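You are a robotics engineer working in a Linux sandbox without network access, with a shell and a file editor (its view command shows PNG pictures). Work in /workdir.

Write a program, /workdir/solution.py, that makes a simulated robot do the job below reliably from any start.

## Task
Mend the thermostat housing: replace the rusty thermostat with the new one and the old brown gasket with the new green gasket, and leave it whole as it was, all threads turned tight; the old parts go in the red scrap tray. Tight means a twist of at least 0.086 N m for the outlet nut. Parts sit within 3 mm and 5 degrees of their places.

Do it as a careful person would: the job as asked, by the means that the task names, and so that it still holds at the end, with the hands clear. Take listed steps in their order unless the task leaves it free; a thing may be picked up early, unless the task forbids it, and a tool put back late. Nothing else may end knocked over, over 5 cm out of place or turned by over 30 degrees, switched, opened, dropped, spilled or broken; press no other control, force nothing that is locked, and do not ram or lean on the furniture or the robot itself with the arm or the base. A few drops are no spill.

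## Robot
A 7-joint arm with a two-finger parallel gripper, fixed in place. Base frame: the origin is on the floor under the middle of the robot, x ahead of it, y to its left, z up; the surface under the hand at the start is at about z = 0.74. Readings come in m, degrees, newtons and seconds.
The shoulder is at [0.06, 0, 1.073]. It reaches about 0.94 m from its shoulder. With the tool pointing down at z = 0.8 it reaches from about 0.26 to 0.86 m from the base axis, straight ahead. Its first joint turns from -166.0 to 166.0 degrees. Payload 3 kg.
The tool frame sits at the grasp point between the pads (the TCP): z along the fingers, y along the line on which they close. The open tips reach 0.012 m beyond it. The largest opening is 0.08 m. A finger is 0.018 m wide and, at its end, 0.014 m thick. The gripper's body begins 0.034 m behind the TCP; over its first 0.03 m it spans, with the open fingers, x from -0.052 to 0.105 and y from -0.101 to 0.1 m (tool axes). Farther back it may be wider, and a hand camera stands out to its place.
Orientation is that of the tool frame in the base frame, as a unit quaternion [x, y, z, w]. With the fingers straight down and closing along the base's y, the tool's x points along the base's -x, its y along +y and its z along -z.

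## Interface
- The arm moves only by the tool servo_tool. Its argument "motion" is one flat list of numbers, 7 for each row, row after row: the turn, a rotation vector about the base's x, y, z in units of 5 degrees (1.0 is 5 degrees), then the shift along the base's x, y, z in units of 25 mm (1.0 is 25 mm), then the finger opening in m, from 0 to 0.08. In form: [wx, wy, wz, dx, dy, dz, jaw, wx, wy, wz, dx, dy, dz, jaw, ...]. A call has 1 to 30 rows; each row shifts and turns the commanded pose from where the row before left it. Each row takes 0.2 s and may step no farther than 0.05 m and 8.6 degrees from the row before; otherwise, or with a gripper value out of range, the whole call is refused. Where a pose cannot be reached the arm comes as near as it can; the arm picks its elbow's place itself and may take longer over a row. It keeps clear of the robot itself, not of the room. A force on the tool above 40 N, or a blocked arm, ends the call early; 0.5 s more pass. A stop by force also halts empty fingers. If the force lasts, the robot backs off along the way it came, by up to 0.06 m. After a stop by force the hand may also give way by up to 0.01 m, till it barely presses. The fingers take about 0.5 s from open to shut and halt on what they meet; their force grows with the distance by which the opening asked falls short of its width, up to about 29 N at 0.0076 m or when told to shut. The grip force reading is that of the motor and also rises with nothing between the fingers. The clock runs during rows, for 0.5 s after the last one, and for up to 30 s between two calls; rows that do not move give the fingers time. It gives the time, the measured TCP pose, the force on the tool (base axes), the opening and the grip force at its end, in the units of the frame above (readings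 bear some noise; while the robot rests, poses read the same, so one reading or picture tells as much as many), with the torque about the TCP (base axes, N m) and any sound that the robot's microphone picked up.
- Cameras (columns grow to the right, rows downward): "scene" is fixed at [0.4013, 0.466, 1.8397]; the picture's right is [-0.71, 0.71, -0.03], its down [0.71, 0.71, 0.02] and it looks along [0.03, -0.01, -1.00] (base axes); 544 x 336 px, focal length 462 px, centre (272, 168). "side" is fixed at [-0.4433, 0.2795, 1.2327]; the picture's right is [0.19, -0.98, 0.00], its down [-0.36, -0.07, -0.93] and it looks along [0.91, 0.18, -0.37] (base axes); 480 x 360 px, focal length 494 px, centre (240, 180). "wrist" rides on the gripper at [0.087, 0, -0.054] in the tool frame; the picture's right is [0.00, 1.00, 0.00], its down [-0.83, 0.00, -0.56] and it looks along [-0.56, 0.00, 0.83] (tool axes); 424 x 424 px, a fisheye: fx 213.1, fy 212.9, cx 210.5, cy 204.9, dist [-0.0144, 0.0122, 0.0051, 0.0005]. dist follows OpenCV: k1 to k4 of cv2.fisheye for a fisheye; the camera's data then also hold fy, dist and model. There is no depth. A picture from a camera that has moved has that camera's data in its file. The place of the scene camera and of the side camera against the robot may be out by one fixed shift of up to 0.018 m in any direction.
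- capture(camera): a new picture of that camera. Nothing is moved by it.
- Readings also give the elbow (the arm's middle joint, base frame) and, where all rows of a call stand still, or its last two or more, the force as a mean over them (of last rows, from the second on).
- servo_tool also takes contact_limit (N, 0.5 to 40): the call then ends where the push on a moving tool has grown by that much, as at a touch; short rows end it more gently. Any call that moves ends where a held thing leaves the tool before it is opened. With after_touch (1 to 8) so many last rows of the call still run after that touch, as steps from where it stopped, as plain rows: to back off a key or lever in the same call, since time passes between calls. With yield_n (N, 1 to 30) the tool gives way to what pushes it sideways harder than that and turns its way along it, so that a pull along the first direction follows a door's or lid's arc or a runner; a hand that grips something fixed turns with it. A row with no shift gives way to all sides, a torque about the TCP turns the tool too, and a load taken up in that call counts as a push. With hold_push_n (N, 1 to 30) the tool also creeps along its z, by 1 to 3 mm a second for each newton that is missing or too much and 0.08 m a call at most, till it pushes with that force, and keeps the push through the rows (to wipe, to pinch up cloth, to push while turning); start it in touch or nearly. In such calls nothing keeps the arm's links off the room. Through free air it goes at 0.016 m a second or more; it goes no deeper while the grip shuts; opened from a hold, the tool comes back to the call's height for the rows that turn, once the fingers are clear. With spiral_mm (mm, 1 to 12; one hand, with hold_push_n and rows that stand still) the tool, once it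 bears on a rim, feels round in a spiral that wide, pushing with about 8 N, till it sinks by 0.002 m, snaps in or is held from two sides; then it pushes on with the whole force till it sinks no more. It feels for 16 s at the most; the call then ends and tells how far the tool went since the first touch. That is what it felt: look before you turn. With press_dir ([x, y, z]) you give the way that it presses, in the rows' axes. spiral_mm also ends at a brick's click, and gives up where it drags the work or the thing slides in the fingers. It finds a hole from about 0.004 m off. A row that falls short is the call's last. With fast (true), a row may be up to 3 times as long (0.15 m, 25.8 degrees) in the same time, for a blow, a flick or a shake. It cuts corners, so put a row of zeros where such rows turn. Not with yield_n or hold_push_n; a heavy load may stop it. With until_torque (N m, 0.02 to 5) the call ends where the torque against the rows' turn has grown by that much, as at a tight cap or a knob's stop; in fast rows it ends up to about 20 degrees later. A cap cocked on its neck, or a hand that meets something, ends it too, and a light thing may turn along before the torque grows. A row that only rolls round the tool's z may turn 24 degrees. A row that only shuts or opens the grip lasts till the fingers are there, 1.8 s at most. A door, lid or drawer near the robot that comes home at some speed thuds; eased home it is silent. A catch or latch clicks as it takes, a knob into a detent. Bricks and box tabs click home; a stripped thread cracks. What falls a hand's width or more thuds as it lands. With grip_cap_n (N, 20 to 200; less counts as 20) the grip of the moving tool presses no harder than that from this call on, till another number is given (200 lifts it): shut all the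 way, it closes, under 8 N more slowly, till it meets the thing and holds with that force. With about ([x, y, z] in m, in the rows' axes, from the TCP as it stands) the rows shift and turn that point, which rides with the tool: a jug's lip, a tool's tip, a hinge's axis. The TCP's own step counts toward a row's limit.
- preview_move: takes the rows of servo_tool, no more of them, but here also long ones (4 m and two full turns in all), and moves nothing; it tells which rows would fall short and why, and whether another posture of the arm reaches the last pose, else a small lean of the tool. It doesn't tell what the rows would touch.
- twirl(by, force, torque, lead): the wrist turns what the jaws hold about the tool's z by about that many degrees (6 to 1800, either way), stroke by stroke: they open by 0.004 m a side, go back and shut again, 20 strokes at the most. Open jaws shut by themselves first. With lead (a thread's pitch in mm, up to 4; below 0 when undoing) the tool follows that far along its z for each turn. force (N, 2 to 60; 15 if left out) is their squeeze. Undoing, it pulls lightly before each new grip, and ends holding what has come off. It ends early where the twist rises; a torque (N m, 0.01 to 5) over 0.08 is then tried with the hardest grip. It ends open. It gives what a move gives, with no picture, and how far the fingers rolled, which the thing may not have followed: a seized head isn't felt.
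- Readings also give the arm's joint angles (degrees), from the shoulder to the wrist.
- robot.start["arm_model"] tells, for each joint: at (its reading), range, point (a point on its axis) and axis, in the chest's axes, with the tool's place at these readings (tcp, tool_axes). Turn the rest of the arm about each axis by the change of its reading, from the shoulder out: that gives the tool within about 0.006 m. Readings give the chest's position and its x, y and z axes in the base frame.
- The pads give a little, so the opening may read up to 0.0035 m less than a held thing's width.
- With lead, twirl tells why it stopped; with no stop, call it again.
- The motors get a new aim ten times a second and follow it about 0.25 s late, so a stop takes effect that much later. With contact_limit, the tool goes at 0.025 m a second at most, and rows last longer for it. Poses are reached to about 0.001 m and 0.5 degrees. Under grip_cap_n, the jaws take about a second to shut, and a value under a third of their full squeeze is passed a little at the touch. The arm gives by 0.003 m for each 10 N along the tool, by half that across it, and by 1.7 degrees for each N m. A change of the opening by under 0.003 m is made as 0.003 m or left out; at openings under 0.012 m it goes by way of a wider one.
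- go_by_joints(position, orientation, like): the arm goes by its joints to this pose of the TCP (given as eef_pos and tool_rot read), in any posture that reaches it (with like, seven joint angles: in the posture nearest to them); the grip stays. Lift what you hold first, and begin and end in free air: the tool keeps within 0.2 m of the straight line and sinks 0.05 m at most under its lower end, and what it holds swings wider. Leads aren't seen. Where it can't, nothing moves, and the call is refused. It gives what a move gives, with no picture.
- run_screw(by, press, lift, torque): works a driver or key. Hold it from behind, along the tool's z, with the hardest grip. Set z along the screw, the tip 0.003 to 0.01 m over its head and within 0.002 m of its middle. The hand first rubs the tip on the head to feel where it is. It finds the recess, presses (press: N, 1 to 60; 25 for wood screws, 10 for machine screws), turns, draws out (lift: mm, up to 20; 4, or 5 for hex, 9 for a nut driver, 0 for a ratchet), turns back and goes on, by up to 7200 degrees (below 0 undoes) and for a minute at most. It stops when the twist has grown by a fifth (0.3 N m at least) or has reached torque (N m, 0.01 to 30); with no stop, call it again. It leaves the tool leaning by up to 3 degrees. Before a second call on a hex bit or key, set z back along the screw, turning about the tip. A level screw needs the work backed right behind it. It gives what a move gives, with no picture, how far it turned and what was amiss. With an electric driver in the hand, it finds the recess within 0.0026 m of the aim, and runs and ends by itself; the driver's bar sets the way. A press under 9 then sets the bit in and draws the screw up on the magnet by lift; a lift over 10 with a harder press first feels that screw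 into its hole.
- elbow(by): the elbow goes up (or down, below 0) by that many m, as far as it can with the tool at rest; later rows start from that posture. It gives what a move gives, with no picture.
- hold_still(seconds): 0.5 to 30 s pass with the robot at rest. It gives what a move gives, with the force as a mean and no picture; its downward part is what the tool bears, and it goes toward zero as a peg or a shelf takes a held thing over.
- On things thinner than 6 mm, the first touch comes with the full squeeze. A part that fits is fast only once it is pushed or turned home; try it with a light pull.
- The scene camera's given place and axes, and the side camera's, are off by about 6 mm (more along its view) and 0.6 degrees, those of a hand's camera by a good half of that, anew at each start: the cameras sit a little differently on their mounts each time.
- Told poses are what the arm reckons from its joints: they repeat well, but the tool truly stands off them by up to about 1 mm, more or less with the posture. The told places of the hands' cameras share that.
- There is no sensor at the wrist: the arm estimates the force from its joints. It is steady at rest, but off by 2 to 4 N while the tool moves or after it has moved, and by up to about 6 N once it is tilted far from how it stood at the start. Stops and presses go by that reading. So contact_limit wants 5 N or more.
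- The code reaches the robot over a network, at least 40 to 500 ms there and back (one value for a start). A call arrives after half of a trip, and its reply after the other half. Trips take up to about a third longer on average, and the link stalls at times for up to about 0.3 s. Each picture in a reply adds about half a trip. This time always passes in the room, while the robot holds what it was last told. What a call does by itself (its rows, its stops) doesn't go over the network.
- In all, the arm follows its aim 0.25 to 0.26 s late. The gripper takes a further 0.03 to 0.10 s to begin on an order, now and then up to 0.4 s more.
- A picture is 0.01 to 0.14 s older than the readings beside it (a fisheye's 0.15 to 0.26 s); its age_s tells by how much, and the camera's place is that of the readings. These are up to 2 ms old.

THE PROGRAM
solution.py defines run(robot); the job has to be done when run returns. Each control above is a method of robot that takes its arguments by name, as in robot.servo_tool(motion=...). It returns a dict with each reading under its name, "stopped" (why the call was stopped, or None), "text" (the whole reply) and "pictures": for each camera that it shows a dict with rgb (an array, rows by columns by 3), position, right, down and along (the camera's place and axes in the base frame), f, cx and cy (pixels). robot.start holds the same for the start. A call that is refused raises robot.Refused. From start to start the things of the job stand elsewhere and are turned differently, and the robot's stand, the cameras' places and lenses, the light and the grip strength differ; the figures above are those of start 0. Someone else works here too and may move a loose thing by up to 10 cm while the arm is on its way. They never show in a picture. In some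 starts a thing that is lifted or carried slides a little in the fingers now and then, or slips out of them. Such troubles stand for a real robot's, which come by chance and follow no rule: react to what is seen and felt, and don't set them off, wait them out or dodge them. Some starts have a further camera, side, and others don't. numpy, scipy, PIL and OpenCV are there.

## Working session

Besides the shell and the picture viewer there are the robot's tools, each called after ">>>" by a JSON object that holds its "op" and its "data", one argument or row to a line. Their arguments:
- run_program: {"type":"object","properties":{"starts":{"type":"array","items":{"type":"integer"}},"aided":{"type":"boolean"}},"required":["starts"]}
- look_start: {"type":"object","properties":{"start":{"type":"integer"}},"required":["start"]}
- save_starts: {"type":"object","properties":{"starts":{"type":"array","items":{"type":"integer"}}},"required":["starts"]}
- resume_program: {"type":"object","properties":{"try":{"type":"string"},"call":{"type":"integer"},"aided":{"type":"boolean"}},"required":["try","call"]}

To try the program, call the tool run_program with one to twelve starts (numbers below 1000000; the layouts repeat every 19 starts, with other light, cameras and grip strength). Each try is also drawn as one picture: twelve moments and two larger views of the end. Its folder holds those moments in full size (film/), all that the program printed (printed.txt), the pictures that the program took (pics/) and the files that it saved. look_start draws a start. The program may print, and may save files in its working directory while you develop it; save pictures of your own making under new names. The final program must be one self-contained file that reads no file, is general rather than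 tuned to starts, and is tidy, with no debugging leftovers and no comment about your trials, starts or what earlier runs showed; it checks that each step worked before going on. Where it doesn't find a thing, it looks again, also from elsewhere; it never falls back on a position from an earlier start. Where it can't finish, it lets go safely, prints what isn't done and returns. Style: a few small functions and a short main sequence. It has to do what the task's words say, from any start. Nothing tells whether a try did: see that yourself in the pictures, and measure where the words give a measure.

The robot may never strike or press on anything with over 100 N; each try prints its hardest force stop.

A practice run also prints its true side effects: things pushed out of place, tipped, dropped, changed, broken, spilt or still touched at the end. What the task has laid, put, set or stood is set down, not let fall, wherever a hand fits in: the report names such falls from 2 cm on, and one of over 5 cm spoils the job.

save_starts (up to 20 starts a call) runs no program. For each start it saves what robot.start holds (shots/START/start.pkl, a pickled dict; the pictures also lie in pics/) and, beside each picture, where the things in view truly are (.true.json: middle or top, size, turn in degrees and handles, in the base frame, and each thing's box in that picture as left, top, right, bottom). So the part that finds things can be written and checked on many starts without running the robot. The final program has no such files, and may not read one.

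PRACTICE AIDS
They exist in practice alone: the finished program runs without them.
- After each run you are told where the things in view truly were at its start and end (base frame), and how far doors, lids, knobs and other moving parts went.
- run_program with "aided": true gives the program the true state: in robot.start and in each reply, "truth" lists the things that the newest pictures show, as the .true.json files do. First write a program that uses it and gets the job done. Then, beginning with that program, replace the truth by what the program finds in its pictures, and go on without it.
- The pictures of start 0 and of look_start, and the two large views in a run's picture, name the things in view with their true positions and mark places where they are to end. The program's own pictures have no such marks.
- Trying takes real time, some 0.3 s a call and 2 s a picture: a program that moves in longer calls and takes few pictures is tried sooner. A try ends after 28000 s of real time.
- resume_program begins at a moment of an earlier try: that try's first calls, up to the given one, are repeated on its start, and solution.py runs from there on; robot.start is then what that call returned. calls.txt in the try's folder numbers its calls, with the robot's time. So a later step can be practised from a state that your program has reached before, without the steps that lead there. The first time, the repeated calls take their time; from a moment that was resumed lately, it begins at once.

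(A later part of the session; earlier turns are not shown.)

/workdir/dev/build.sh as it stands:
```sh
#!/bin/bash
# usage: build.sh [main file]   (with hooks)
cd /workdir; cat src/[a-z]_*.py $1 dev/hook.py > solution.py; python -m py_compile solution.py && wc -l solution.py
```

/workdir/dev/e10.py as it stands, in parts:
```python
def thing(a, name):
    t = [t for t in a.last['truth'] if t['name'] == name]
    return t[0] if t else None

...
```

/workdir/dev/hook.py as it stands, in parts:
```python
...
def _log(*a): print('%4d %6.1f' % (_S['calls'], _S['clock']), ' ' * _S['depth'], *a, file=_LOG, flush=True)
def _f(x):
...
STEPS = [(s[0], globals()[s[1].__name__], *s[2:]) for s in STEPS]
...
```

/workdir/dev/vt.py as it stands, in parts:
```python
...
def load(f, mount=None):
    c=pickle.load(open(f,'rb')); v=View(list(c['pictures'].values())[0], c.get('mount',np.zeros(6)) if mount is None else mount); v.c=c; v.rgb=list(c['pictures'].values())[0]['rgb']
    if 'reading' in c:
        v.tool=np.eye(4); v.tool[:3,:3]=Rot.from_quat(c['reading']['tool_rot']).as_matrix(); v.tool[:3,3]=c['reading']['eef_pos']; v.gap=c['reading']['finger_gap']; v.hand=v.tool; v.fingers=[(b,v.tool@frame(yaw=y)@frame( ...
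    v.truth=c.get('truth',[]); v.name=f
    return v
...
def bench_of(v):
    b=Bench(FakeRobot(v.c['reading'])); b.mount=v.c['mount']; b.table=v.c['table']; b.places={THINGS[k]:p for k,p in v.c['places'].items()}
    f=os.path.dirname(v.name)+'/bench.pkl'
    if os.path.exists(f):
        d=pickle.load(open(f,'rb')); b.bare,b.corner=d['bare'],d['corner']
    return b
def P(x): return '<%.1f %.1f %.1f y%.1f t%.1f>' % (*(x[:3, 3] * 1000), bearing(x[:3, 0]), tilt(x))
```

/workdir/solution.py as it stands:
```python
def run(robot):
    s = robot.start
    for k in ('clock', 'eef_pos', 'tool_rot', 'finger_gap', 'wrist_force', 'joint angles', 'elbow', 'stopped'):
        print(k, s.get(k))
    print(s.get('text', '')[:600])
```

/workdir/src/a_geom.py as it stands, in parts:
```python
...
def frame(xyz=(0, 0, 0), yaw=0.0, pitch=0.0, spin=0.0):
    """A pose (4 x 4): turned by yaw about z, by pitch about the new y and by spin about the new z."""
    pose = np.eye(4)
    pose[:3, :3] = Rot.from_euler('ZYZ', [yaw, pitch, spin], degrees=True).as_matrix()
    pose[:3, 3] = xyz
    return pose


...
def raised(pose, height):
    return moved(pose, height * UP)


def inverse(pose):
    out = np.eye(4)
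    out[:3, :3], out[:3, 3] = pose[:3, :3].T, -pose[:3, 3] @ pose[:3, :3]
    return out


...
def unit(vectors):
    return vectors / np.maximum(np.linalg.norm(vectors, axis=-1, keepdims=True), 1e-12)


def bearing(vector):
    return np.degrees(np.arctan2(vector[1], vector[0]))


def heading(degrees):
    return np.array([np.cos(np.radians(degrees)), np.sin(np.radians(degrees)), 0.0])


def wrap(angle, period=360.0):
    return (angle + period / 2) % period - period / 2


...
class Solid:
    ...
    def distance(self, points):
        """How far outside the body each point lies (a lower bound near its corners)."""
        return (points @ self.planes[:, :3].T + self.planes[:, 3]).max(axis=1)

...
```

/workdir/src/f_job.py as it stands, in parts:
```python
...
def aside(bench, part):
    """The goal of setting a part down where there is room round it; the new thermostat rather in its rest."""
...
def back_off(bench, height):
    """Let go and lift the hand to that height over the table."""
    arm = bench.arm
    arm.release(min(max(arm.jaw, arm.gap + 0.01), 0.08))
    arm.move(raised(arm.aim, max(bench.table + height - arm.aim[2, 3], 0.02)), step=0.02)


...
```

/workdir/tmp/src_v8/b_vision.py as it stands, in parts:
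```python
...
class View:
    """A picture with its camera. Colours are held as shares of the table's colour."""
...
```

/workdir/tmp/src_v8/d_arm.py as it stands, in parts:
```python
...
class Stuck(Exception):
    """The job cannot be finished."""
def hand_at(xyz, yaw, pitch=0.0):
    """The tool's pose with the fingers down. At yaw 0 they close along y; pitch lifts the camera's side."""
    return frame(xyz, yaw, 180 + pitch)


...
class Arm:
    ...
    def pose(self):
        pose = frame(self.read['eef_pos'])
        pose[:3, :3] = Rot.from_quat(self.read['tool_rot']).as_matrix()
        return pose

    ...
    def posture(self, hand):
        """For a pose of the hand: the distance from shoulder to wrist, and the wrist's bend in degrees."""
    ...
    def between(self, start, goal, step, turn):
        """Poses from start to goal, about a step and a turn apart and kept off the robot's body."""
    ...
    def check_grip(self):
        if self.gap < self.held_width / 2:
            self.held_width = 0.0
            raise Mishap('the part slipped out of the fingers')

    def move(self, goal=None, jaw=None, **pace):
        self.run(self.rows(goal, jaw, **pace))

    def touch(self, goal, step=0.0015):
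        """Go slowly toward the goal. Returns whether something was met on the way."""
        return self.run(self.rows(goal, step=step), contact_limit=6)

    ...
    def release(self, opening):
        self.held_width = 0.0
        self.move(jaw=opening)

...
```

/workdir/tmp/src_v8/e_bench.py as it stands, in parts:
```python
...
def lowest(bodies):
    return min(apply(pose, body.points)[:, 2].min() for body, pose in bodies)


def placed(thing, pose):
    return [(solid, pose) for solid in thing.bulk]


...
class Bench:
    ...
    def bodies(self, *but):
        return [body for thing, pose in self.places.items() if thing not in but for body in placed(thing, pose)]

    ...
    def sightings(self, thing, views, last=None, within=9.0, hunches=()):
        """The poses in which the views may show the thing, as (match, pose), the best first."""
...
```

```bash
cd /workdir && grep -n go_by_joints runs/034_start38/calls.txt runs/035_start54/calls.txt; cat src/a_geom.py > solution.py; cat >> solution.py <<'P'


def run(robot):
    s = robot.start
    sh = np.array([0.06, 0, 1.073])
    out = bearing(np.array(s['eef_pos']) - sh)
    def go(r, like, z=1.10):
        hand = frame([*(sh + r * heading(out))[:2], z], out, 180)
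        try:
            a = robot.go_by_joints(position=hand[:3, 3].tolist(), orientation=Rot.from_matrix(hand[:3, :3]).as_quat().tolist(), like=like)
            print('ok', r, np.round(like), a['eef_pos'], a['joint angles'], a['finger_gap'], a['clock'], a['stopped']); return a
        except robot.Refused as e:
            print('refused', r, np.round(like), e)
    j = s['joint angles']; print(j)
    a = go(0.555, [j[0], 0, wrap(out - j[0]), 115, 0, 65, 0])
    a = go(0.555, [out, 0, 0, 115, 0, 65, 0])
P
```

```text
runs/034_start38/calls.txt:258:258 491.9 s go_by_joints
runs/035_start54/calls.txt:312:312 587.0 s go_by_joints
runs/035_start54/calls.txt:553:553 1020.2 s go_by_joints
runs/035_start54/calls.txt:570:570 1056.3 s go_by_joints
```

>>> {"op": "resume_program", "data": {
  "try": "042_start218",
  "call": 517,
  "aided": true
}}

```text
start 218: the program ran to its end; ended at 881 s after 2 calls; force stops 0; side effects: stat outlet is still touched; picture: runs/047_start218/film.png
truly, at the start (base frame, m): new thermostat middle [0.508, 0.559, 0.765], turned -94.0 degrees; new green gasket middle [0.735, 0.152, 0.749], turned -3.0 degrees; water outlet middle [0.516, 0.445, 0.85], turned -45.0 degrees; outlet nut middle [0.479, 0.482, 0.829], turned -45.0 degrees; outlet nut middle [0.553, 0.409, 0.829], turned -45.0 degrees; old brown gasket middle [0.509, 0.438, 0.819], turned -45.0 degrees; red scrap tray inside top [0.311, 0.651, 0.744], turned -45.0 degrees; thermostat rest middle [0.622, 0.283, 0.756], turned -45.0 degrees
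truly, at the end (base frame, m): new thermostat middle [0.516, 0.446, 0.805], turned -45.0 degrees; new green gasket middle [0.508, 0.439, 0.819], turned -45.0 degrees; water outlet middle [0.516, 0.342, 1.094], turned -52.0 degrees; outlet nut middle [0.262, 0.417, 0.746], turned -120.0 degrees; outlet nut middle [0.488, 0.191, 0.746], turned 0.0 degrees; rusty thermostat middle [0.358, 0.603, 0.769], turned -90.0 degrees; old brown gasket middle [0.28, 0.683, 0.753], turned 30.0 degrees; red scrap tray inside top [0.311, 0.651, 0.744], turned -45.0 degrees; thermostat rest middle [0.622, 0.283, 0.756], turned -45.0 degrees; leaflet middle [0.778, 0.553, 0.873], turned -53.0 degrees
[-96.6, 51.3, 137.3, 151.5, -37.1, 59.2, 13.5]
ok 0.555 [-97.   0. 133. 115.   0.  65.   0.] [0.5033, 0.3334, 1.0995] [-89.1, 0.0, 126.0, 114.3, 0.0, 65.7, -0.2] 0.0333 876.6 None
ok 0.555 [ 37.   0.   0. 115.   0.  65.   0.] [0.5043, 0.3326, 1.1] [-89.1, 0.0, 125.9, 114.2, 0.0, 65.8, -0.3] 0.0333 880.9 None
```

```bash
cd /workdir && sed -i 's/    a = go(0.555, \[out, 0, 0, 115, 0, 65, 0\])/    a = go(0.45, [out, -19, 0, 134, 0, 65, 0])\n    a = robot.servo_tool(motion=[0, 0, 0, 0, 0, -1, 0.0] * 3); print(a["joint angles"])/' solution.py && tail -4 solution.py
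```

```text
    j = s['joint angles']; print(j)
    a = go(0.555, [j[0], 0, wrap(out - j[0]), 115, 0, 65, 0])
    a = go(0.45, [out, -19, 0, 134, 0, 65, 0])
    a = robot.servo_tool(motion=[0, 0, 0, 0, 0, -1, 0.0] * 3); print(a["joint angles"])
```

>>> {"op": "resume_program", "data": {
  "try": "042_start218",
  "call": 517,
  "aided": true
}}

```text
start 218: the program ran to its end; ended at 878 s after 3 calls; force stops 0; side effects: stat outlet is still touched; picture: runs/048_start218/film.png
truly, at the start (base frame, m): new thermostat middle [0.508, 0.559, 0.765], turned -94.0 degrees; new green gasket middle [0.735, 0.152, 0.749], turned -3.0 degrees; water outlet middle [0.516, 0.445, 0.85], turned -45.0 degrees; outlet nut middle [0.479, 0.482, 0.829], turned -45.0 degrees; outlet nut middle [0.553, 0.409, 0.829], turned -45.0 degrees; old brown gasket middle [0.509, 0.438, 0.819], turned -45.0 degrees; red scrap tray inside top [0.311, 0.651, 0.744], turned -45.0 degrees; thermostat rest middle [0.622, 0.283, 0.756], turned -45.0 degrees
truly, at the end (base frame, m): new thermostat middle [0.516, 0.446, 0.805], turned -45.0 degrees; new green gasket middle [0.508, 0.439, 0.819], turned -45.0 degrees; water outlet middle [0.517, 0.343, 1.019], turned -52.0 degrees; outlet nut middle [0.262, 0.417, 0.746], turned -120.0 degrees; outlet nut middle [0.488, 0.191, 0.746], turned 0.0 degrees; rusty thermostat middle [0.358, 0.603, 0.769], turned -90.0 degrees; old brown gasket middle [0.28, 0.683, 0.753], turned 30.0 degrees; red scrap tray inside top [0.311, 0.651, 0.744], turned -45.0 degrees; thermostat rest middle [0.622, 0.283, 0.756], turned -45.0 degrees; leaflet middle [0.778, 0.553, 0.873], turned -53.0 degrees
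[-96.6, 51.3, 137.3, 151.5, -37.1, 59.2, 13.5]
ok 0.555 [-97.   0. 133. 115.   0.  65.   0.] [0.5033, 0.3334, 1.0995] [-89.1, 0.0, 126.0, 114.3, 0.0, 65.7, -0.2] 0.0333 876.6 None
refused 0.45 [ 37. -19.   0. 134.   0.  65.   0.] it found no way there; nothing moved
[-88.2, -7.0, 123.8, 120.6, 7.1, 55.5, -5.3]
```

```bash
cd /workdir && python - <<'P'
s=open('solution.py').read()
s=s[:s.index("    j = s['joint angles']")]
s+='''    j = s['joint angles']; print(j, s['arm_model'] if 'arm_model' in s else '')
    a = go(0.555, [j[0], 0, wrap(out - j[0]), 115, 0, 65, 0])
    for r, z, like in ((0.6, 1.10, [out, 8, 0, 105, 0, 67, 0]), (0.52, 1.10, [out, -6, 0, 120, 0, 65, 0]), (0.45, 1.10, None), (0.45, 1.15, [out, -19, 0, 125, 0, 73, 0]), (0.45, 1.10, [out, -19, 0, 134, 0, 65, 0])):
        hand = frame([*(sh + r * heading(out))[:2], z], out, 180)
        try:
            k = dict(like=like) if like else {}
            a = robot.go_by_joints(position=hand[:3, 3].tolist(), orientation=Rot.from_matrix(hand[:3, :3]).as_quat().tolist(), **k)
            print('ok', r, z, like and np.round(like), a['joint angles'], a['clock'], a['text'][-200:])
        except robot.Refused as e:
            print('refused', r, z, like and np.round(like), e)
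'''
open('solution.py','w').write(s)
P
```

```text
(no output)
```

>>> {"op": "resume_program", "data": {
  "try": "042_start218",
  "call": 517,
  "aided": true
}}

```text
start 218: the program ran to its end; ended at 879 s after 6 calls; force stops 0; side effects: stat outlet is still touched; picture: runs/049_start218/film.png
truly, at the start (base frame, m): new thermostat middle [0.508, 0.559, 0.765], turned -94.0 degrees; new green gasket middle [0.735, 0.152, 0.749], turned -3.0 degrees; water outlet middle [0.516, 0.445, 0.85], turned -45.0 degrees; outlet nut middle [0.479, 0.482, 0.829], turned -45.0 degrees; outlet nut middle [0.553, 0.409, 0.829], turned -45.0 degrees; old brown gasket middle [0.509, 0.438, 0.819], turned -45.0 degrees; red scrap tray inside top [0.311, 0.651, 0.744], turned -45.0 degrees; thermostat rest middle [0.622, 0.283, 0.756], turned -45.0 degrees
truly, at the end (base frame, m): new thermostat middle [0.516, 0.446, 0.805], turned -45.0 degrees; new green gasket middle [0.508, 0.439, 0.819], turned -45.0 degrees; water outlet middle [0.432, 0.279, 1.094], turned -52.0 degrees; outlet nut middle [0.262, 0.417, 0.746], turned -120.0 degrees; outlet nut middle [0.488, 0.191, 0.746], turned 0.0 degrees; rusty thermostat middle [0.358, 0.603, 0.769], turned -90.0 degrees; old brown gasket middle [0.28, 0.683, 0.753], turned 30.0 degrees; red scrap tray inside top [0.311, 0.651, 0.744], turned -45.0 degrees; thermostat rest middle [0.622, 0.283, 0.756], turned -45.0 degrees
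[-96.6, 51.3, 137.3, 151.5, -37.1, 59.2, 13.5] {'at': [2.4, -14.9, 1.33, 133.96, 0.37, 60.94, 3.49], 'range': [[-164.0, 164.0], [-99.0, 99.0], [-164.0, 164.0], [6.0, 174.0], [-164.0, 164.0], [-33.0, 179.0], [-209.0, 119.0]], 'point': [[0.06, 0.0, 0.0], [0.06, 0.0, 0.0], [-0.0212, -0.0034, 0.3054], [0.0583, 0.0018, 0.3266], [0.4334, 0.0253, 0.2122], [0.4334, 0.0253, 0.2122], [0.5212, 0.0306, 0.1052]], 'axis': [[0.0, 0.0, 1.0], [-0.0418, 0.9991, 0.0], [-0.257, -0.0108, 0.9664], [-0.0642, 0.9979, -0.006], [0.8725, 0.0532, -0.4856], [-0.0611, 0.9981, -0.0003], [0.0, -0.0003, -1.0]], 'slides': [False, False, False, False, False, False, False], 'tcp': [0.5212, 0.0306, 0.0052], 'tool_axes': [[-1.0, -0.0003, 0.0], [-0.0003, 1.0, -0.0003], [0.0, -0.0003, -1.0]]}
ok 0.555 [-97.   0. 133. 115.   0.  65.   0.] [0.5033, 0.3334, 1.0995] [-89.1, 0.0, 126.0, 114.3, 0.0, 65.7, -0.2] 0.0333 876.6 None
refused 0.6 1.1 [ 37.   8.   0. 105.   0.  67.   0.] it found no way there; nothing moved
refused 0.52 1.1 [ 37.  -6.   0. 120.   0.  65.   0.] it found no way there; nothing moved
ok 0.45 1.1 None [-83.8, 31.2, 127.9, 132.5, -25.6, 69.9, 20.8] 878.6 int angles: [-83.8, 31.2, 127.9, 132.5, -25.6, 69.9, 20.8]
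elbow: [0.1381, -0.1119, 1.37]
chest position: [-0.0001, -0.0, 1.0729]
chest axes: [[1.0, -0.0001, 0.0], [0.0001, 1.0, 0.0], [0.0, 0.0, 1.0]]
refused 0.45 1.15 [ 37. -19.   0. 125.   0.  73.   0.] it found no way there; nothing moved
refused 0.45 1.1 [ 37. -19.   0. 134.   0.  65.   0.] it found no way there; nothing moved
```

```bash
cd /workdir && cat src/a_geom.py > solution.py && cat >> solution.py <<'P'


def run(robot):
    s = robot.start
    sh = np.array([0.06, 0, 1.073])
    out = bearing(np.array(s['eef_pos']) - sh)
    def go(r, like, z=1.10):
        hand = frame([*(sh + r * heading(out))[:2], z], out, 180)
        try:
            a = robot.go_by_joints(position=hand[:3, 3].tolist(), orientation=Rot.from_matrix(hand[:3, :3]).as_quat().tolist(), like=[float(x) for x in like])
            print('ok', r, np.round(like), a['joint angles'], a['clock']); return a
        except robot.Refused as e:
            print('refused', r, np.round(like), e)
    j = s['joint angles']; print(j)
    a = robot.elbow(by=0.2); print('elbow', a['joint angles'], a['elbow'], a['eef_pos'], a['clock'])
    go(0.45, [out, -19, 0, 134, 0, 65, 0])
    j = a['joint angles']
    go(0.555, [j[0], 0, wrap(out - j[0]), 115, 0, 65, 0])
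    for j1 in (-90, -60, -30, 0, 37):
        go(0.555, [j1, 0, out - j1, 115, 0, 65, 0])
    go(0.45, [out, -19, 0, 134, 0, 65, 0])
P
```

```text
(no output)
```

>>> {"op": "resume_program", "data": {
  "try": "042_start218",
  "call": 517,
  "aided": true
}}

```text
start 218: the program ran to its end; ended at 891 s after 9 calls; force stops 0; side effects: stat outlet is still touched; picture: runs/050_start218/film.png
truly, at the start (base frame, m): new thermostat middle [0.508, 0.559, 0.765], turned -94.0 degrees; new green gasket middle [0.735, 0.152, 0.749], turned -3.0 degrees; water outlet middle [0.516, 0.445, 0.85], turned -45.0 degrees; outlet nut middle [0.479, 0.482, 0.829], turned -45.0 degrees; outlet nut middle [0.553, 0.409, 0.829], turned -45.0 degrees; old brown gasket middle [0.509, 0.438, 0.819], turned -45.0 degrees; red scrap tray inside top [0.311, 0.651, 0.744], turned -45.0 degrees; thermostat rest middle [0.622, 0.283, 0.756], turned -45.0 degrees
truly, at the end (base frame, m): new thermostat middle [0.516, 0.446, 0.805], turned -45.0 degrees; new green gasket middle [0.508, 0.439, 0.819], turned -45.0 degrees; water outlet middle [0.432, 0.279, 1.094], turned -52.0 degrees; outlet nut middle [0.262, 0.417, 0.746], turned -120.0 degrees; outlet nut middle [0.488, 0.191, 0.746], turned 0.0 degrees; rusty thermostat middle [0.358, 0.603, 0.769], turned -90.0 degrees; old brown gasket middle [0.28, 0.683, 0.753], turned 30.0 degrees; red scrap tray inside top [0.311, 0.651, 0.744], turned -45.0 degrees; thermostat rest middle [0.622, 0.283, 0.756], turned -45.0 degrees
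[-96.6, 51.3, 137.3, 151.5, -37.1, 59.2, 13.5]
elbow [-121.8, 40.2, 158.6, 153.5, -13.7, 50.4, -4.5] [0.009, -0.139, 1.3641] [0.3725, 0.2348, 1.1003] 875.7
refused 0.45 [ 37. -19.   0. 134.   0.  65.   0.] it found no way there; nothing moved
ok 0.555 [-122.    0.  159.  115.    0.   65.    0.] [-111.5, -0.2, 148.4, 114.0, 0.1, 66.0, 0.2] 877.8
ok 0.555 [-90.   0. 127. 115.   0.  65.   0.] [-111.5, -0.2, 148.4, 114.0, 0.1, 66.0, 0.1] 879.5
ok 0.555 [-60.   0.  97. 115.   0.  65.   0.] [-56.2, -1.5, 92.6, 114.0, 1.6, 66.1, -1.0] 881.9
ok 0.555 [-30.   0.  67. 115.   0.  65.   0.] [-51.1, 0.2, 88.0, 114.2, 0.0, 65.8, 0.1] 883.5
ok 0.555 [  0.   0.  37. 115.   0.  65.   0.] [-24.3, 0.0, 61.2, 114.3, -0.2, 65.6, 0.1] 885.9
ok 0.555 [ 37.   0.  -0. 115.   0.  65.   0.] [-24.3, 0.0, 61.2, 114.3, -0.2, 65.6, 0.1] 888.4
ok 0.45 [ 37. -19.   0. 134.   0.  65.   0.] [37.1, -18.1, -0.3, 133.8, 0.1, 64.3, -0.1] 891.0
```

```bash
cd /workdir && python - <<'P'
exec(open('dev/ed.py').read())
between(D,"    def unwind(self, height):","    def release(self, opening):",'''    def swing(self, reach, height, like):
        """Go by the joints to so far out from the shoulder, in a posture like that. Returns whether there was a way."""
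        out = bearing(self.pose[:3, 3] - self.shoulder)
        hand = hand_at([*(self.shoulder + reach * heading(out))[:2], height], out)
        try:
            self.read = self.robot.go_by_joints(position=hand[:3, 3].tolist(), like=[float(angle) for angle in like],
                                                orientation=Rot.from_matrix(hand[:3, :3]).as_quat().tolist())
        except self.robot.Refused:
            return False
        self.aim = self.pose
        self.check_grip()
        return True

    def unwind(self, height):
        """If the shoulder or the wrist has turned over, rise to that height and take up the usual posture.

        While there is no way there, bring the first joint round bit by bit with the upper arm upright.
        """
        joints, out = self.read['joint angles'], bearing(self.pose[:3, 3] - self.shoulder)
        if abs(joints[2]) < 85 and abs(joints[4]) < 110 and joints[5] > 0:
            return
        for _ in range(20):
            if self.pose[2, 3] < height - 0.03:
                with contextlib.suppress(FellShort):
                    self.move(raised(self.aim, height - self.aim[2, 3]), step=0.02)
        for first in np.linspace(joints[0], out, 7):
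            if self.pose[2, 3] < height - 0.03 or self.swing(0.45, height, [out, -19, 0, 134, 0, 65, 0]):
                return
            self.swing(0.555, height, [first, 0, wrap(out - first), 115, 0, 65, 0])

''')
between(F,"def withdraw(bench):","def run(robot):",'''def set_down(bench):
    """Lower the held part right where it is, till it is on the table or on some thing."""
    arm, (part, _, grip) = bench.arm, bench.load
    for _ in range(15):
        held = placed(part, arm.pose @ grip)
        if min(distance(held, bench.bodies(part)), lowest(held) - bench.table) < 0.005:
            return
        arm.touch(raised(arm.aim, bench.table - lowest(held)), 0.004)


def withdraw(bench):
    """Set down what the hand still holds, aside or else right where it is, and lift the hand clear."""
    carry_on = contextlib.suppress(Mishap, Stuck, bench.arm.robot.Refused)
    for way in (recover, set_down):
        with carry_on:
            if bench.arm.held_width:
                way(bench)
    with carry_on:
        back_off(bench, 0.25)


''')
P
grep -n "def unwind" -B2 -A22 src/d_arm.py | tail -12; grep -n "def withdraw" -A14 src/f_job.py | tail -5; cat dev/vt.py; grep -n "> fit  *water_outlet" runs/043_start218/log.txt | head -2
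```

```text
164-                    self.move(raised(self.aim, height - self.aim[2, 3]), step=0.02)
165-        for first in np.linspace(joints[0], out, 7):
166-            if self.pose[2, 3] < height - 0.03 or self.swing(0.45, height, [out, -19, 0, 134, 0, 65, 0]):
167-                return
168-            self.swing(0.555, height, [first, 0, wrap(out - first), 115, 0, 65, 0])
169-
170-    def release(self, opening):
171-        self.held_width = 0.0
172-        self.move(jaw=opening)
173-
174-    def wait(self, seconds):
175-        self.read = self.robot.hold_still(seconds=seconds)
601-
602-def run(robot):
603-    bench, steps = Bench(robot), list(STEPS)
604-    try:
605-        while steps:
import pickle, glob, os, sys
for f in ('a_geom','b_vision','c_shapes','d_arm','e_bench','f_job'):
    if os.path.exists(f'/workdir/src/{f}.py'): exec(open(f'/workdir/src/{f}.py').read())
np.set_printoptions(precision=2, suppress=True, linewidth=170)
def load(f, mount=None):
    c=pickle.load(open(f,'rb')); v=View(list(c['pictures'].values())[0], c.get('mount',np.zeros(6)) if mount is None else mount); v.c=c; v.rgb=list(c['pictures'].values())[0]['rgb']
    if 'reading' in c:
        v.tool=np.eye(4); v.tool[:3,:3]=Rot.from_quat(c['reading']['tool_rot']).as_matrix(); v.tool[:3,3]=c['reading']['eef_pos']; v.gap=c['reading']['finger_gap']; v.hand=v.tool; v.fingers=[(b,v.tool@frame(yaw=y)@frame((0,v.gap/2,0))) for y in (0,180) for b in FINGER_SHADOW] if v.dist is not None else []; v.open&=~v.covered(v.fingers)
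    v.truth=c.get('truth',[]); v.name=f
    return v
def truth(v,name): return [t for t in v.truth if t['name']==name]
def true_housing(v):
    t=truth(v,'thermostat rest')[0]; ang=t['yaw']+90; u=heading(ang); w=heading(ang+90)
    c=np.array(t['centre'])+0.04*u+0.19*w
    return frame(round(c@u,2)*u+round(c@w,2)*w+0.74*UP, ang)
def draw(v, items, scale=3, crop=None, edges=0):
    im=cv2.resize(v.rgb.astype(np.uint8)[...,::-1],None,fx=scale,fy=scale,interpolation=cv2.INTER_CUBIC)
    allp=[]
    for it in items:
        shape,pose=it[:2]
        p,px,n,sh,_=edge_points(v,shape,inverse(v.pose)@pose,[*v.fingers,*(it[2] if len(it)>2 else ())])
        allp.append(px)
        for q in px: cv2.circle(im,tuple((((q+0.5)*scale-0.5)*16).astype(int)),16,(0,0,255),-1,cv2.LINE_AA,4)
        if edges:
            o,s=find_edges(v,px,n,sh,edges)
            for q,ss in zip(px+o[:,None]*n,s):
                if ss>0.15: cv2.circle(im,tuple((((q+0.5)*scale-0.5)*16).astype(int)),12,(0,255,0),-1,cv2.LINE_AA,4)
    if crop is not None:
        if np.isscalar(crop):
            a=np.vstack(allp); c=(a.min(0)+a.max(0))/2 if len(a) else np.array([212,212]); c=np.clip(c,crop/2,np.array(v.rgb.shape[1::-1])-crop/2); crop=[int(c[0]-crop/2),int(c[1]-crop/2)]+[int(c[0]-crop/2)+crop,int(c[1]-crop/2)+crop]
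        im=im[int(crop[1]*scale):int(crop[3]*scale),int(crop[0]*scale):int(crop[2]*scale)]
    return np.ascontiguousarray(im)
def tile(ims,cols,out='/workdir/tmp/m.png'):
    h=max(i.shape[0] for i in ims); w=max(i.shape[1] for i in ims)
    ims=[cv2.copyMakeBorder(i,0,h-i.shape[0],0,w-i.shape[1],0) for i in ims]
    while len(ims)%cols: ims.append(ims[0]*0)
    cv2.imwrite(out,np.vstack([np.hstack(ims[i:i+cols]) for i in range(0,len(ims),cols)]))
def ortho(v,pose,half,res,grid=10):
    xs=np.arange(-half[0],half[0],res); ys=np.arange(-half[1],half[1],res)
    X,Y=np.meshgrid(xs,ys[::-1]); px=v.project(apply(pose,MM*np.c_[X.ravel(),Y.ravel(),0*X.ravel()])).reshape(*X.shape,2).astype(np.float32)
    im=cv2.remap(v.rgb.astype(np.uint8)[...,::-1].copy(),px[...,0],px[...,1],cv2.INTER_CUBIC)
    if grid:
        for x in np.arange(-(half[0]//grid)*grid,half[0],grid):
            for y in np.arange(-(half[1]//grid)*grid,half[1],grid):
                cv2.circle(im,(int(round((x+half[0])/res)),int(round((half[1]-y)/res))-1),2 if x==0 or y==0 else 1,(0,0,255),-1)
    return im
from scipy.spatial import cKDTree
def shape_ba(items, P, sig, reaches=(8,5,3,2,2), verbose=True):
    """items: list of (view, fn(P)->(shape, to_camera, screens), keys it depends on). P dict of floats; sig dict of prior sigmas for free keys."""
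    keys=list(sig); P0=dict(P); idx={k:i for i,k in enumerate(keys)}
    for reach in reaches:
        A=np.diag([1/sig[k]**2 for k in keys]); b=np.array([(P[k]-P0[k])/sig[k]**2 for k in keys]); tot=[]; Js=[]
        for v,fn,ks in items:
            shape,T,scr=fn(P)
            p,px,n,sh,_=edge_points(v,shape,T,scr)
            if len(px)<3: continue
            o,s=find_edges(v,px,n,sh,reach); found=px+o[:,None]*n
            J=np.zeros((len(px),len(keys)))
            for k in ks:
                if k not in idx: continue
                h=min(0.02*sig[k],0.05); Q=dict(P); Q[k]+=h
                s2,T2,scr2=fn(Q); _,px2,n2,_,_=edge_points(v,s2,T2,scr2)
                if len(px2)==len(px): d=((px2-px)*n).sum(1)
                else:
                    dd,j=cKDTree(px2).query(px); d=((px2[j]-px)*unit(n+n2[j])).sum(1)*(dd<1.5)
                J[:,idx[k]]=np.where(np.abs(d)<0.5,d,0)/h
            Js.append(J); tot.append(np.c_[-o,s])
        J=np.vstack(Js); r,tr=np.vstack(tot).T; step=np.zeros(len(keys))
        for w in np.geomspace(reach,reach/4,5):
            wt=tr/(1+((r+J@step)/w)**2)**2
            step=-np.linalg.solve(J.T@(J*wt[:,None])+A,J.T@(wt*r)+b)
        for k in keys: P[k]+=step[idx[k]]
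        e=r+J@step
        if verbose: print('reach',reach,'n',len(r),'good',((np.abs(e)<1)&(tr>0.2)).mean().round(2),'mad',np.median(np.abs(e[tr>0.2])).round(3))
    return P
THINGS={t.name:t for t in [HOUSING,OUTLET,OLD_GASKET,NEW_GASKET,OLD_THERMOSTAT,NEW_THERMOSTAT,*NUTS.values(),TRAY,REST,LEAFLET]}
class FakeRobot:
    def __init__(s,reading=None):
        s.start=pickle.load(open('/workdir/shots/0/start.pkl','rb'))
        if reading: s.start.update(reading)
def bench_of(v):
    b=Bench(FakeRobot(v.c['reading'])); b.mount=v.c['mount']; b.table=v.c['table']; b.places={THINGS[k]:p for k,p in v.c['places'].items()}
    f=os.path.dirname(v.name)+'/bench.pkl'
    if os.path.exists(f):
        d=pickle.load(open(f,'rb')); b.bare,b.corner=d['bare'],d['corner']
    return b
def P(x): return '<%.1f %.1f %.1f y%.1f t%.1f>' % (*(x[:3, 3] * 1000), bearing(x[:3, 0]), tilt(x))
391: 500  846.0  > fit  water_outlet
419: 540  915.8  > fit  water_outlet
```

```bash
cd /workdir && cat > tmp/g218.py <<'P'
exec(open('dev/vt.py').read())
import json
vs=[load(f) for f in glob.glob('runs/043_start218/v*.pkl')]
v=max((v for v in vs if v.c['call']<=500),key=lambda v:v.c['call']); b=bench_of(v)
views=[]
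for n in (552,555,569):
    p=json.load(open(f'runs/042_start218/pics/{n}_wrist.json')); p['rgb']=cv2.imread(f'runs/042_start218/pics/{n}_wrist.png')[...,::-1]
    r,dn,al=[np.array(p[k]) for k in ('right','down','along')]
    x=unit(-0.83*dn-0.56*al); z=np.cross(x,r); hand=np.eye(4); hand[:3,:3]=Rot.from_matrix(np.c_[x,r,z]).as_matrix(); hand[:3,3]=np.array(p['position'])-0.087*x+0.054*z
    views.append(View(p,b.mount,hand,0.08))
b.places.pop(OUTLET)
s=b.sightings(OUTLET,views[:2],frame((0.383,0.248,0.76)),0.1); print([(round(m,2),P(p)) for m,p in s[:3]],file=sys.stderr)
print(f'''
_GRIP = np.array({(inverse(views[2].hand)@s[0][1]).round(5).tolist()})
def held(bench):
    bench.places[NUTS[1]], bench.places[NUTS[-1]] = frame((0.262, 0.417, bench.table)), frame((0.488, 0.191, bench.table))
    bench.places[OUTLET] = bench.arm.pose @ _GRIP
    bench.arm.jaw, bench.arm.held_width, bench.load = 0.0, bench.arm.gap, (OUTLET, LYING_NECK, _GRIP)
    _log('joints', bench.arm.read['joint angles'])
    if bench.arm.pose[2, 3] > 1.0:
        set_down(bench); _log('down', _f(bench.arm.pose), lowest(placed(OUTLET, bench.arm.pose @ _GRIP))); back_off(bench, 0.25); raise Stuck('test')
    put(bench, aside(bench, OUTLET), 0.012)
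    _log('joints', bench.arm.read['joint angles'])
    return True
_init3 = Arm.__init__
def _init4(self, robot):
    _init3(self, robot); STEPS.insert(1, ('held', held))
Arm.__init__ = _init4
''')
P
dev/res.sh 043_start218:500:8:13 && python tmp/g218.py >> tmp/res_main.py && dev/build.sh tmp/res_main.py
```

```text
1835 solution.py
1852 solution.py[(np.float64(0.67), '<404.9 275.4 776.9 y107.8 t106.4>'), (np.float64(0.67), '<404.9 275.4 776.9 y107.9 t106.4>'), (np.float64(0.67), '<404.9 275.4 776.9 y107.8 t106.4>')]
```

>>> {"op": "resume_program", "data": {
  "try": "042_start218",
  "call": 517,
  "aided": true
}}

```text
start 218: the program ran to its end; ended at 901 s after 8 calls; force stops 0; side effects: none; picture: runs/051_start218/film.png
truly, at the start (base frame, m): new thermostat middle [0.508, 0.559, 0.765], turned -94.0 degrees; new green gasket middle [0.735, 0.152, 0.749], turned -3.0 degrees; water outlet middle [0.516, 0.445, 0.85], turned -45.0 degrees; outlet nut middle [0.479, 0.482, 0.829], turned -45.0 degrees; outlet nut middle [0.553, 0.409, 0.829], turned -45.0 degrees; old brown gasket middle [0.509, 0.438, 0.819], turned -45.0 degrees; red scrap tray inside top [0.311, 0.651, 0.744], turned -45.0 degrees; thermostat rest middle [0.622, 0.283, 0.756], turned -45.0 degrees
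truly, at the end (base frame, m): new thermostat middle [0.516, 0.446, 0.805], turned -45.0 degrees; new green gasket middle [0.508, 0.439, 0.819], turned -45.0 degrees; water outlet middle [0.384, 0.247, 0.767], turned -32.0 degrees; outlet nut middle [0.262, 0.417, 0.746], turned -120.0 degrees; outlet nut middle [0.488, 0.191, 0.746], turned 0.0 degrees; rusty thermostat middle [0.358, 0.603, 0.769], turned -90.0 degrees; old brown gasket middle [0.28, 0.683, 0.753], turned 30.0 degrees; red scrap tray inside top [0.311, 0.651, 0.744], turned -45.0 degrees; thermostat rest middle [0.622, 0.283, 0.756], turned -45.0 degrees
Stopped: test. Not done: held; fit the water outlet; fit and tighten the left nut; fit and tighten the right nut; leave the old gasket in the tray; leave the rusty thermostat in the tray
```

>>> {"op": "resume_program", "data": {
  "try": "042_start218",
  "call": 516,
  "aided": true
}}

```text
start 218: the program ran to its end; ended at 1529 s after 438 calls; force stops 0; side effects: none; picture: runs/052_start218/film.png
truly, at the start (base frame, m): new thermostat middle [0.508, 0.559, 0.765], turned -94.0 degrees; new green gasket middle [0.735, 0.152, 0.749], turned -3.0 degrees; water outlet middle [0.516, 0.445, 0.85], turned -45.0 degrees; outlet nut middle [0.479, 0.482, 0.829], turned -45.0 degrees; outlet nut middle [0.553, 0.409, 0.829], turned -45.0 degrees; old brown gasket middle [0.509, 0.438, 0.819], turned -45.0 degrees; red scrap tray inside top [0.311, 0.651, 0.744], turned -45.0 degrees; thermostat rest middle [0.622, 0.283, 0.756], turned -45.0 degrees
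truly, at the end (base frame, m): new thermostat middle [0.516, 0.446, 0.805], turned -45.0 degrees; new green gasket middle [0.508, 0.439, 0.819], turned -45.0 degrees; water outlet middle [0.516, 0.445, 0.85], turned 135.0 degrees; outlet nut middle [0.479, 0.482, 0.829], turned -102.0 degrees; rusty thermostat middle [0.358, 0.603, 0.769], turned -90.0 degrees; old brown gasket middle [0.28, 0.683, 0.753], turned 30.0 degrees; red scrap tray inside top [0.311, 0.651, 0.744], turned -45.0 degrees; red scrap tray middle [0.311, 0.651, 0.755], turned -45.0 degrees; leaflet middle [0.778, 0.553, 0.873], turned -53.0 degrees
While trying to fit the water outlet: the part slipped out of the fingers.
The thermostat and the gasket are replaced, both nuts are tight and the old parts lie in the tray.
```

```bash
cd /workdir && cut -c1-190 runs/051_start218/log.txt | head -14; echo; grep -v '\.stroke' runs/052_start218/log.txt | cut -c1-170 | head -48; grep -c go_by runs/052_start218/calls.txt; grep -E 'strokes_up' runs/052_start218/log.txt | tail -4
```

```text
   0    0.0  joints [-96.6, 51.3, 137.3, 151.5, -37.1, 59.2, 13.5]
   1  875.9    stop: stopped in row 5: the force on the tool changed by as much as was aske [0.3727, 0.235, 1.0887] F [2.3, -1.6, -3.3] gap 0.0333
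   4  894.1    stop: stopped in row 21: the force on the tool changed by as much as was ask [0.3735, 0.2349, 0.7676] F [0.7, -1.6, -1.6] gap 0.0333
   4  894.1  down <373.5 234.9 767.6 y-128.3 t164.8> 0.7391282053773807
   6  898.6  > withdraw 
   8  900.7  end

   0    0.0  joints [26.0, 15.8, 3.0, 162.5, -22.2, -13.3, -0.6]
   0    0.0  > put   0.012
   0    0.0   > lower   [0 0 0]
   6  885.9    look v0 <407.9 304.6 834.2 y120.5 t130.2> gap 0.0333
   6  885.9    in_hand match 0.67  shift [-0.5 -0.4  0. ] turn [ 0.2  0.2 -0.7]
  12  893.4      stop: stopped in row 7: the force on the tool changed by as much as was aske [0.4072, 0.3058, 0.8069] F [1.7, -2.2, 3.1] gap 0.0333
  12  893.4   = lower  -> 0.0002472 (0.1s)
  14  895.8  joints [24.1, 17.6, 3.4, 138.1, 68.2, 53.8, 31.4]
  14  895.8  > fit  water_outlet
  15  896.9   > inspect  water_outlet <422.4 279.8 763.8 y90.7 t41.1> 0.15
  18  900.5    look v1 <409.9 300.3 861.1 y130.6 t179.7> gap 0.0799
  21  905.2    look v2 <410.3 300.2 861.2 y-139.4 t179.8> gap 0.0799
  21  905.2    = sightings  water_outlet [v1 v2] <422.4 279.8 763.8 y90.7 t41.1> 0.06 -> [[0.8634 <414.7 291.7 740.0 y101.6 t0.1>] [0.8631 <414.6 291.7 740.0 y101.6 t0.1>
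  21  905.2   = inspect  -> <414.7 291.6 740.0 y101.6 t0.0> (1.1s)
  21  905.2   = plan_pick  water_outlet   -> [0.04068 <414.4 292.8 796.9 y-78.4 t169.0>  0.02842] (0.0s)
  21  905.2   > pick  water_outlet <414.4 292.8 796.9 y-78.4 t169.0> 
  31  919.8    look v3 <414.5 292.7 796.6 y-78.8 t168.9> gap 0.034
  31  919.8    in_hand match 0.77  shift [-0.4 -0.1  0.3] turn [-0.  -0.1 -0.2]
  32  921.8   > put   0.003
  32  921.8    > lower   [0 0 0]
  33  926.2    ! lower Mishap the part slipped out of the fingers
  33  926.2   ! put Mishap the part slipped out of the fingers
  33  926.2  ! fit Mishap the part slipped out of the fingers
  33  926.2  > recover 
  36  929.5   > search  water_outlet [0.5164 0.4464 0.864]
  39  932.0    look v4 <516.5 446.8 942.9 y-136.0 t179.9> gap 0.0799
  42  937.6    look v5 <516.5 446.8 942.5 y-16.1 t179.7> gap 0.0799
  45  945.2    look v6 <517.1 446.3 942.6 y153.9 t179.7> gap 0.0799
  45  945.2    = sightings  water_outlet [v4 v5 v6] -> [[0.8859 <417.5 291.6 739.3 y101.4 t0.2>] [0.8858 <417.5 291.6 739.3 y101.4 t0.2>] [0.8858 <417.5 291.6 739.3 y101.
  45  945.2    > inspect  water_outlet <417.5 291.6 739.3 y101.4 t0.2> 0.12
  48  961.8     look v7 <417.8 291.3 845.8 y158.9 t179.9> gap 0.0799
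  51  966.5     look v8 <418.1 291.5 846.3 y-111.3 t179.9> gap 0.0799
  51  966.5     = sightings  water_outlet [v7 v8] <417.5 291.6 739.3 y101.4 t0.2> 0.06 -> [[0.8524 <367.0 261.5 740.2 y100.4 t0.2>] [0.1909 <357.4 234.1 774.8 y-19.0 t106
  54  970.1     look v9 <367.7 260.9 847.2 y-110.1 t179.6> gap 0.0799
  57  974.9     look v10 <367.5 260.9 847.0 y160.0 t179.7> gap 0.0799
  57  974.9     = sightings  water_outlet [v9 v10] <367.0 261.5 740.2 y100.4 t0.2> 0.06 -> [[0.8917 <367.0 261.4 739.9 y100.2 t0.1>] [0.8691 <367.0 261.4 739.9 y-79.8 t0.
  57  974.9    = inspect  -> <367.0 261.4 740.0 y100.2 t0.0> (2.2s)
  57  974.9   = search  -> <367.0 261.4 740.0 y100.2 t0.0> (14.1s)
  57  974.9  > fit  water_outlet
  58  977.1   > inspect  water_outlet <367.0 261.4 740.0 y100.2 t0.0> 0.15
  61  979.5    look v11 <367.5 260.9 847.0 y160.0 t179.7> gap 0.0799
  64  984.5    look v12 <367.5 261.1 846.9 y-110.3 t179.6> gap 0.0799
  64  984.5    = sightings  water_outlet [v11 v12] <367.0 261.4 740.0 y100.2 t0.0> 0.06 -> [[0.8896 <367.0 261.4 739.8 y100.4 t0.1>] [0.8596 <367.0 261.4 739.8 y100.4 t0.
  64  984.5   = inspect  -> <367.0 261.4 740.0 y100.4 t0.0> (1.4s)
  64  984.5   = plan_pick  water_outlet   -> [0.04711 <366.8 262.5 796.9 y-79.6 t169.0>  0.03163] (0.0s)
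  64  984.5   > pick  water_outlet <366.8 262.5 796.9 y-79.6 t169.0> 
  78 1001.9    look v13 <366.8 262.6 797.0 y-79.5 t168.8> gap 0.034
  78 1001.9    in_hand match 0.82  shift [-0.4  0.   0.1] turn [-0.1 -0.1  0.1]
2
 104 1042.5   = strokes_up  1 -> None (0.5s)
 252 1258.5   = strokes_up  1 -> 0 (1.1s)
 259 1270.0   = strokes_up  -1 -> None (0.4s)
 407 1484.5   = strokes_up  -1 -> 0 (0.8s)
```

```bash
cd /workdir && cp -r src tmp/src_v9 && cat dev/drop.py && dev/build.sh dev/drop.py
```

```text
# ======== development only: let parts fall in mid-carry to exercise the recovery
_D = dict(rng=None, done=set(), now=False, p=0.5)
_travel0, _run0 = Bench.travel, Arm.run
def _travel1(self, goal):
    if _D['rng'] is None: _D['rng'] = np.random.default_rng(int(self.arm.robot.start['pictures']['wrist']['rgb'].sum()))
    key = self.load and (self.load[0], OLD_THERMOSTAT in self.places and self.seated(OLD_THERMOSTAT) or NEW_THERMOSTAT in self.places and not self.seated(NEW_THERMOSTAT))
    if key and key not in _D['done']:
        _D['done'].add(key); _D['now'] = _D['rng'].random() < _D['p']
    try: _travel0(self, goal)
    finally: _D['now'] = False
def _run1(self, rows, **o):
    if not _D['now']: return _run0(self, rows, **o)
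    k = int(_D['rng'].uniform(0.05, 0.95) * len(rows)); w = self.held_width
    rows = [list(r) for r in rows[:k + 2]] + [[0] * 7] * 2
    rows = rows[:k] + [r[:6] + [min(w + 0.014, 0.08)] for r in rows[k:]] + [[0] * 7] * 4
    self.held_width = 0.0; _run0(self, rows); self.aim = self.pose; _log('DROP', k, _f(self.pose))
    raise Mishap('dropped on purpose')
Bench.travel, Arm.run = _travel1, _run1
1836 solution.py
```

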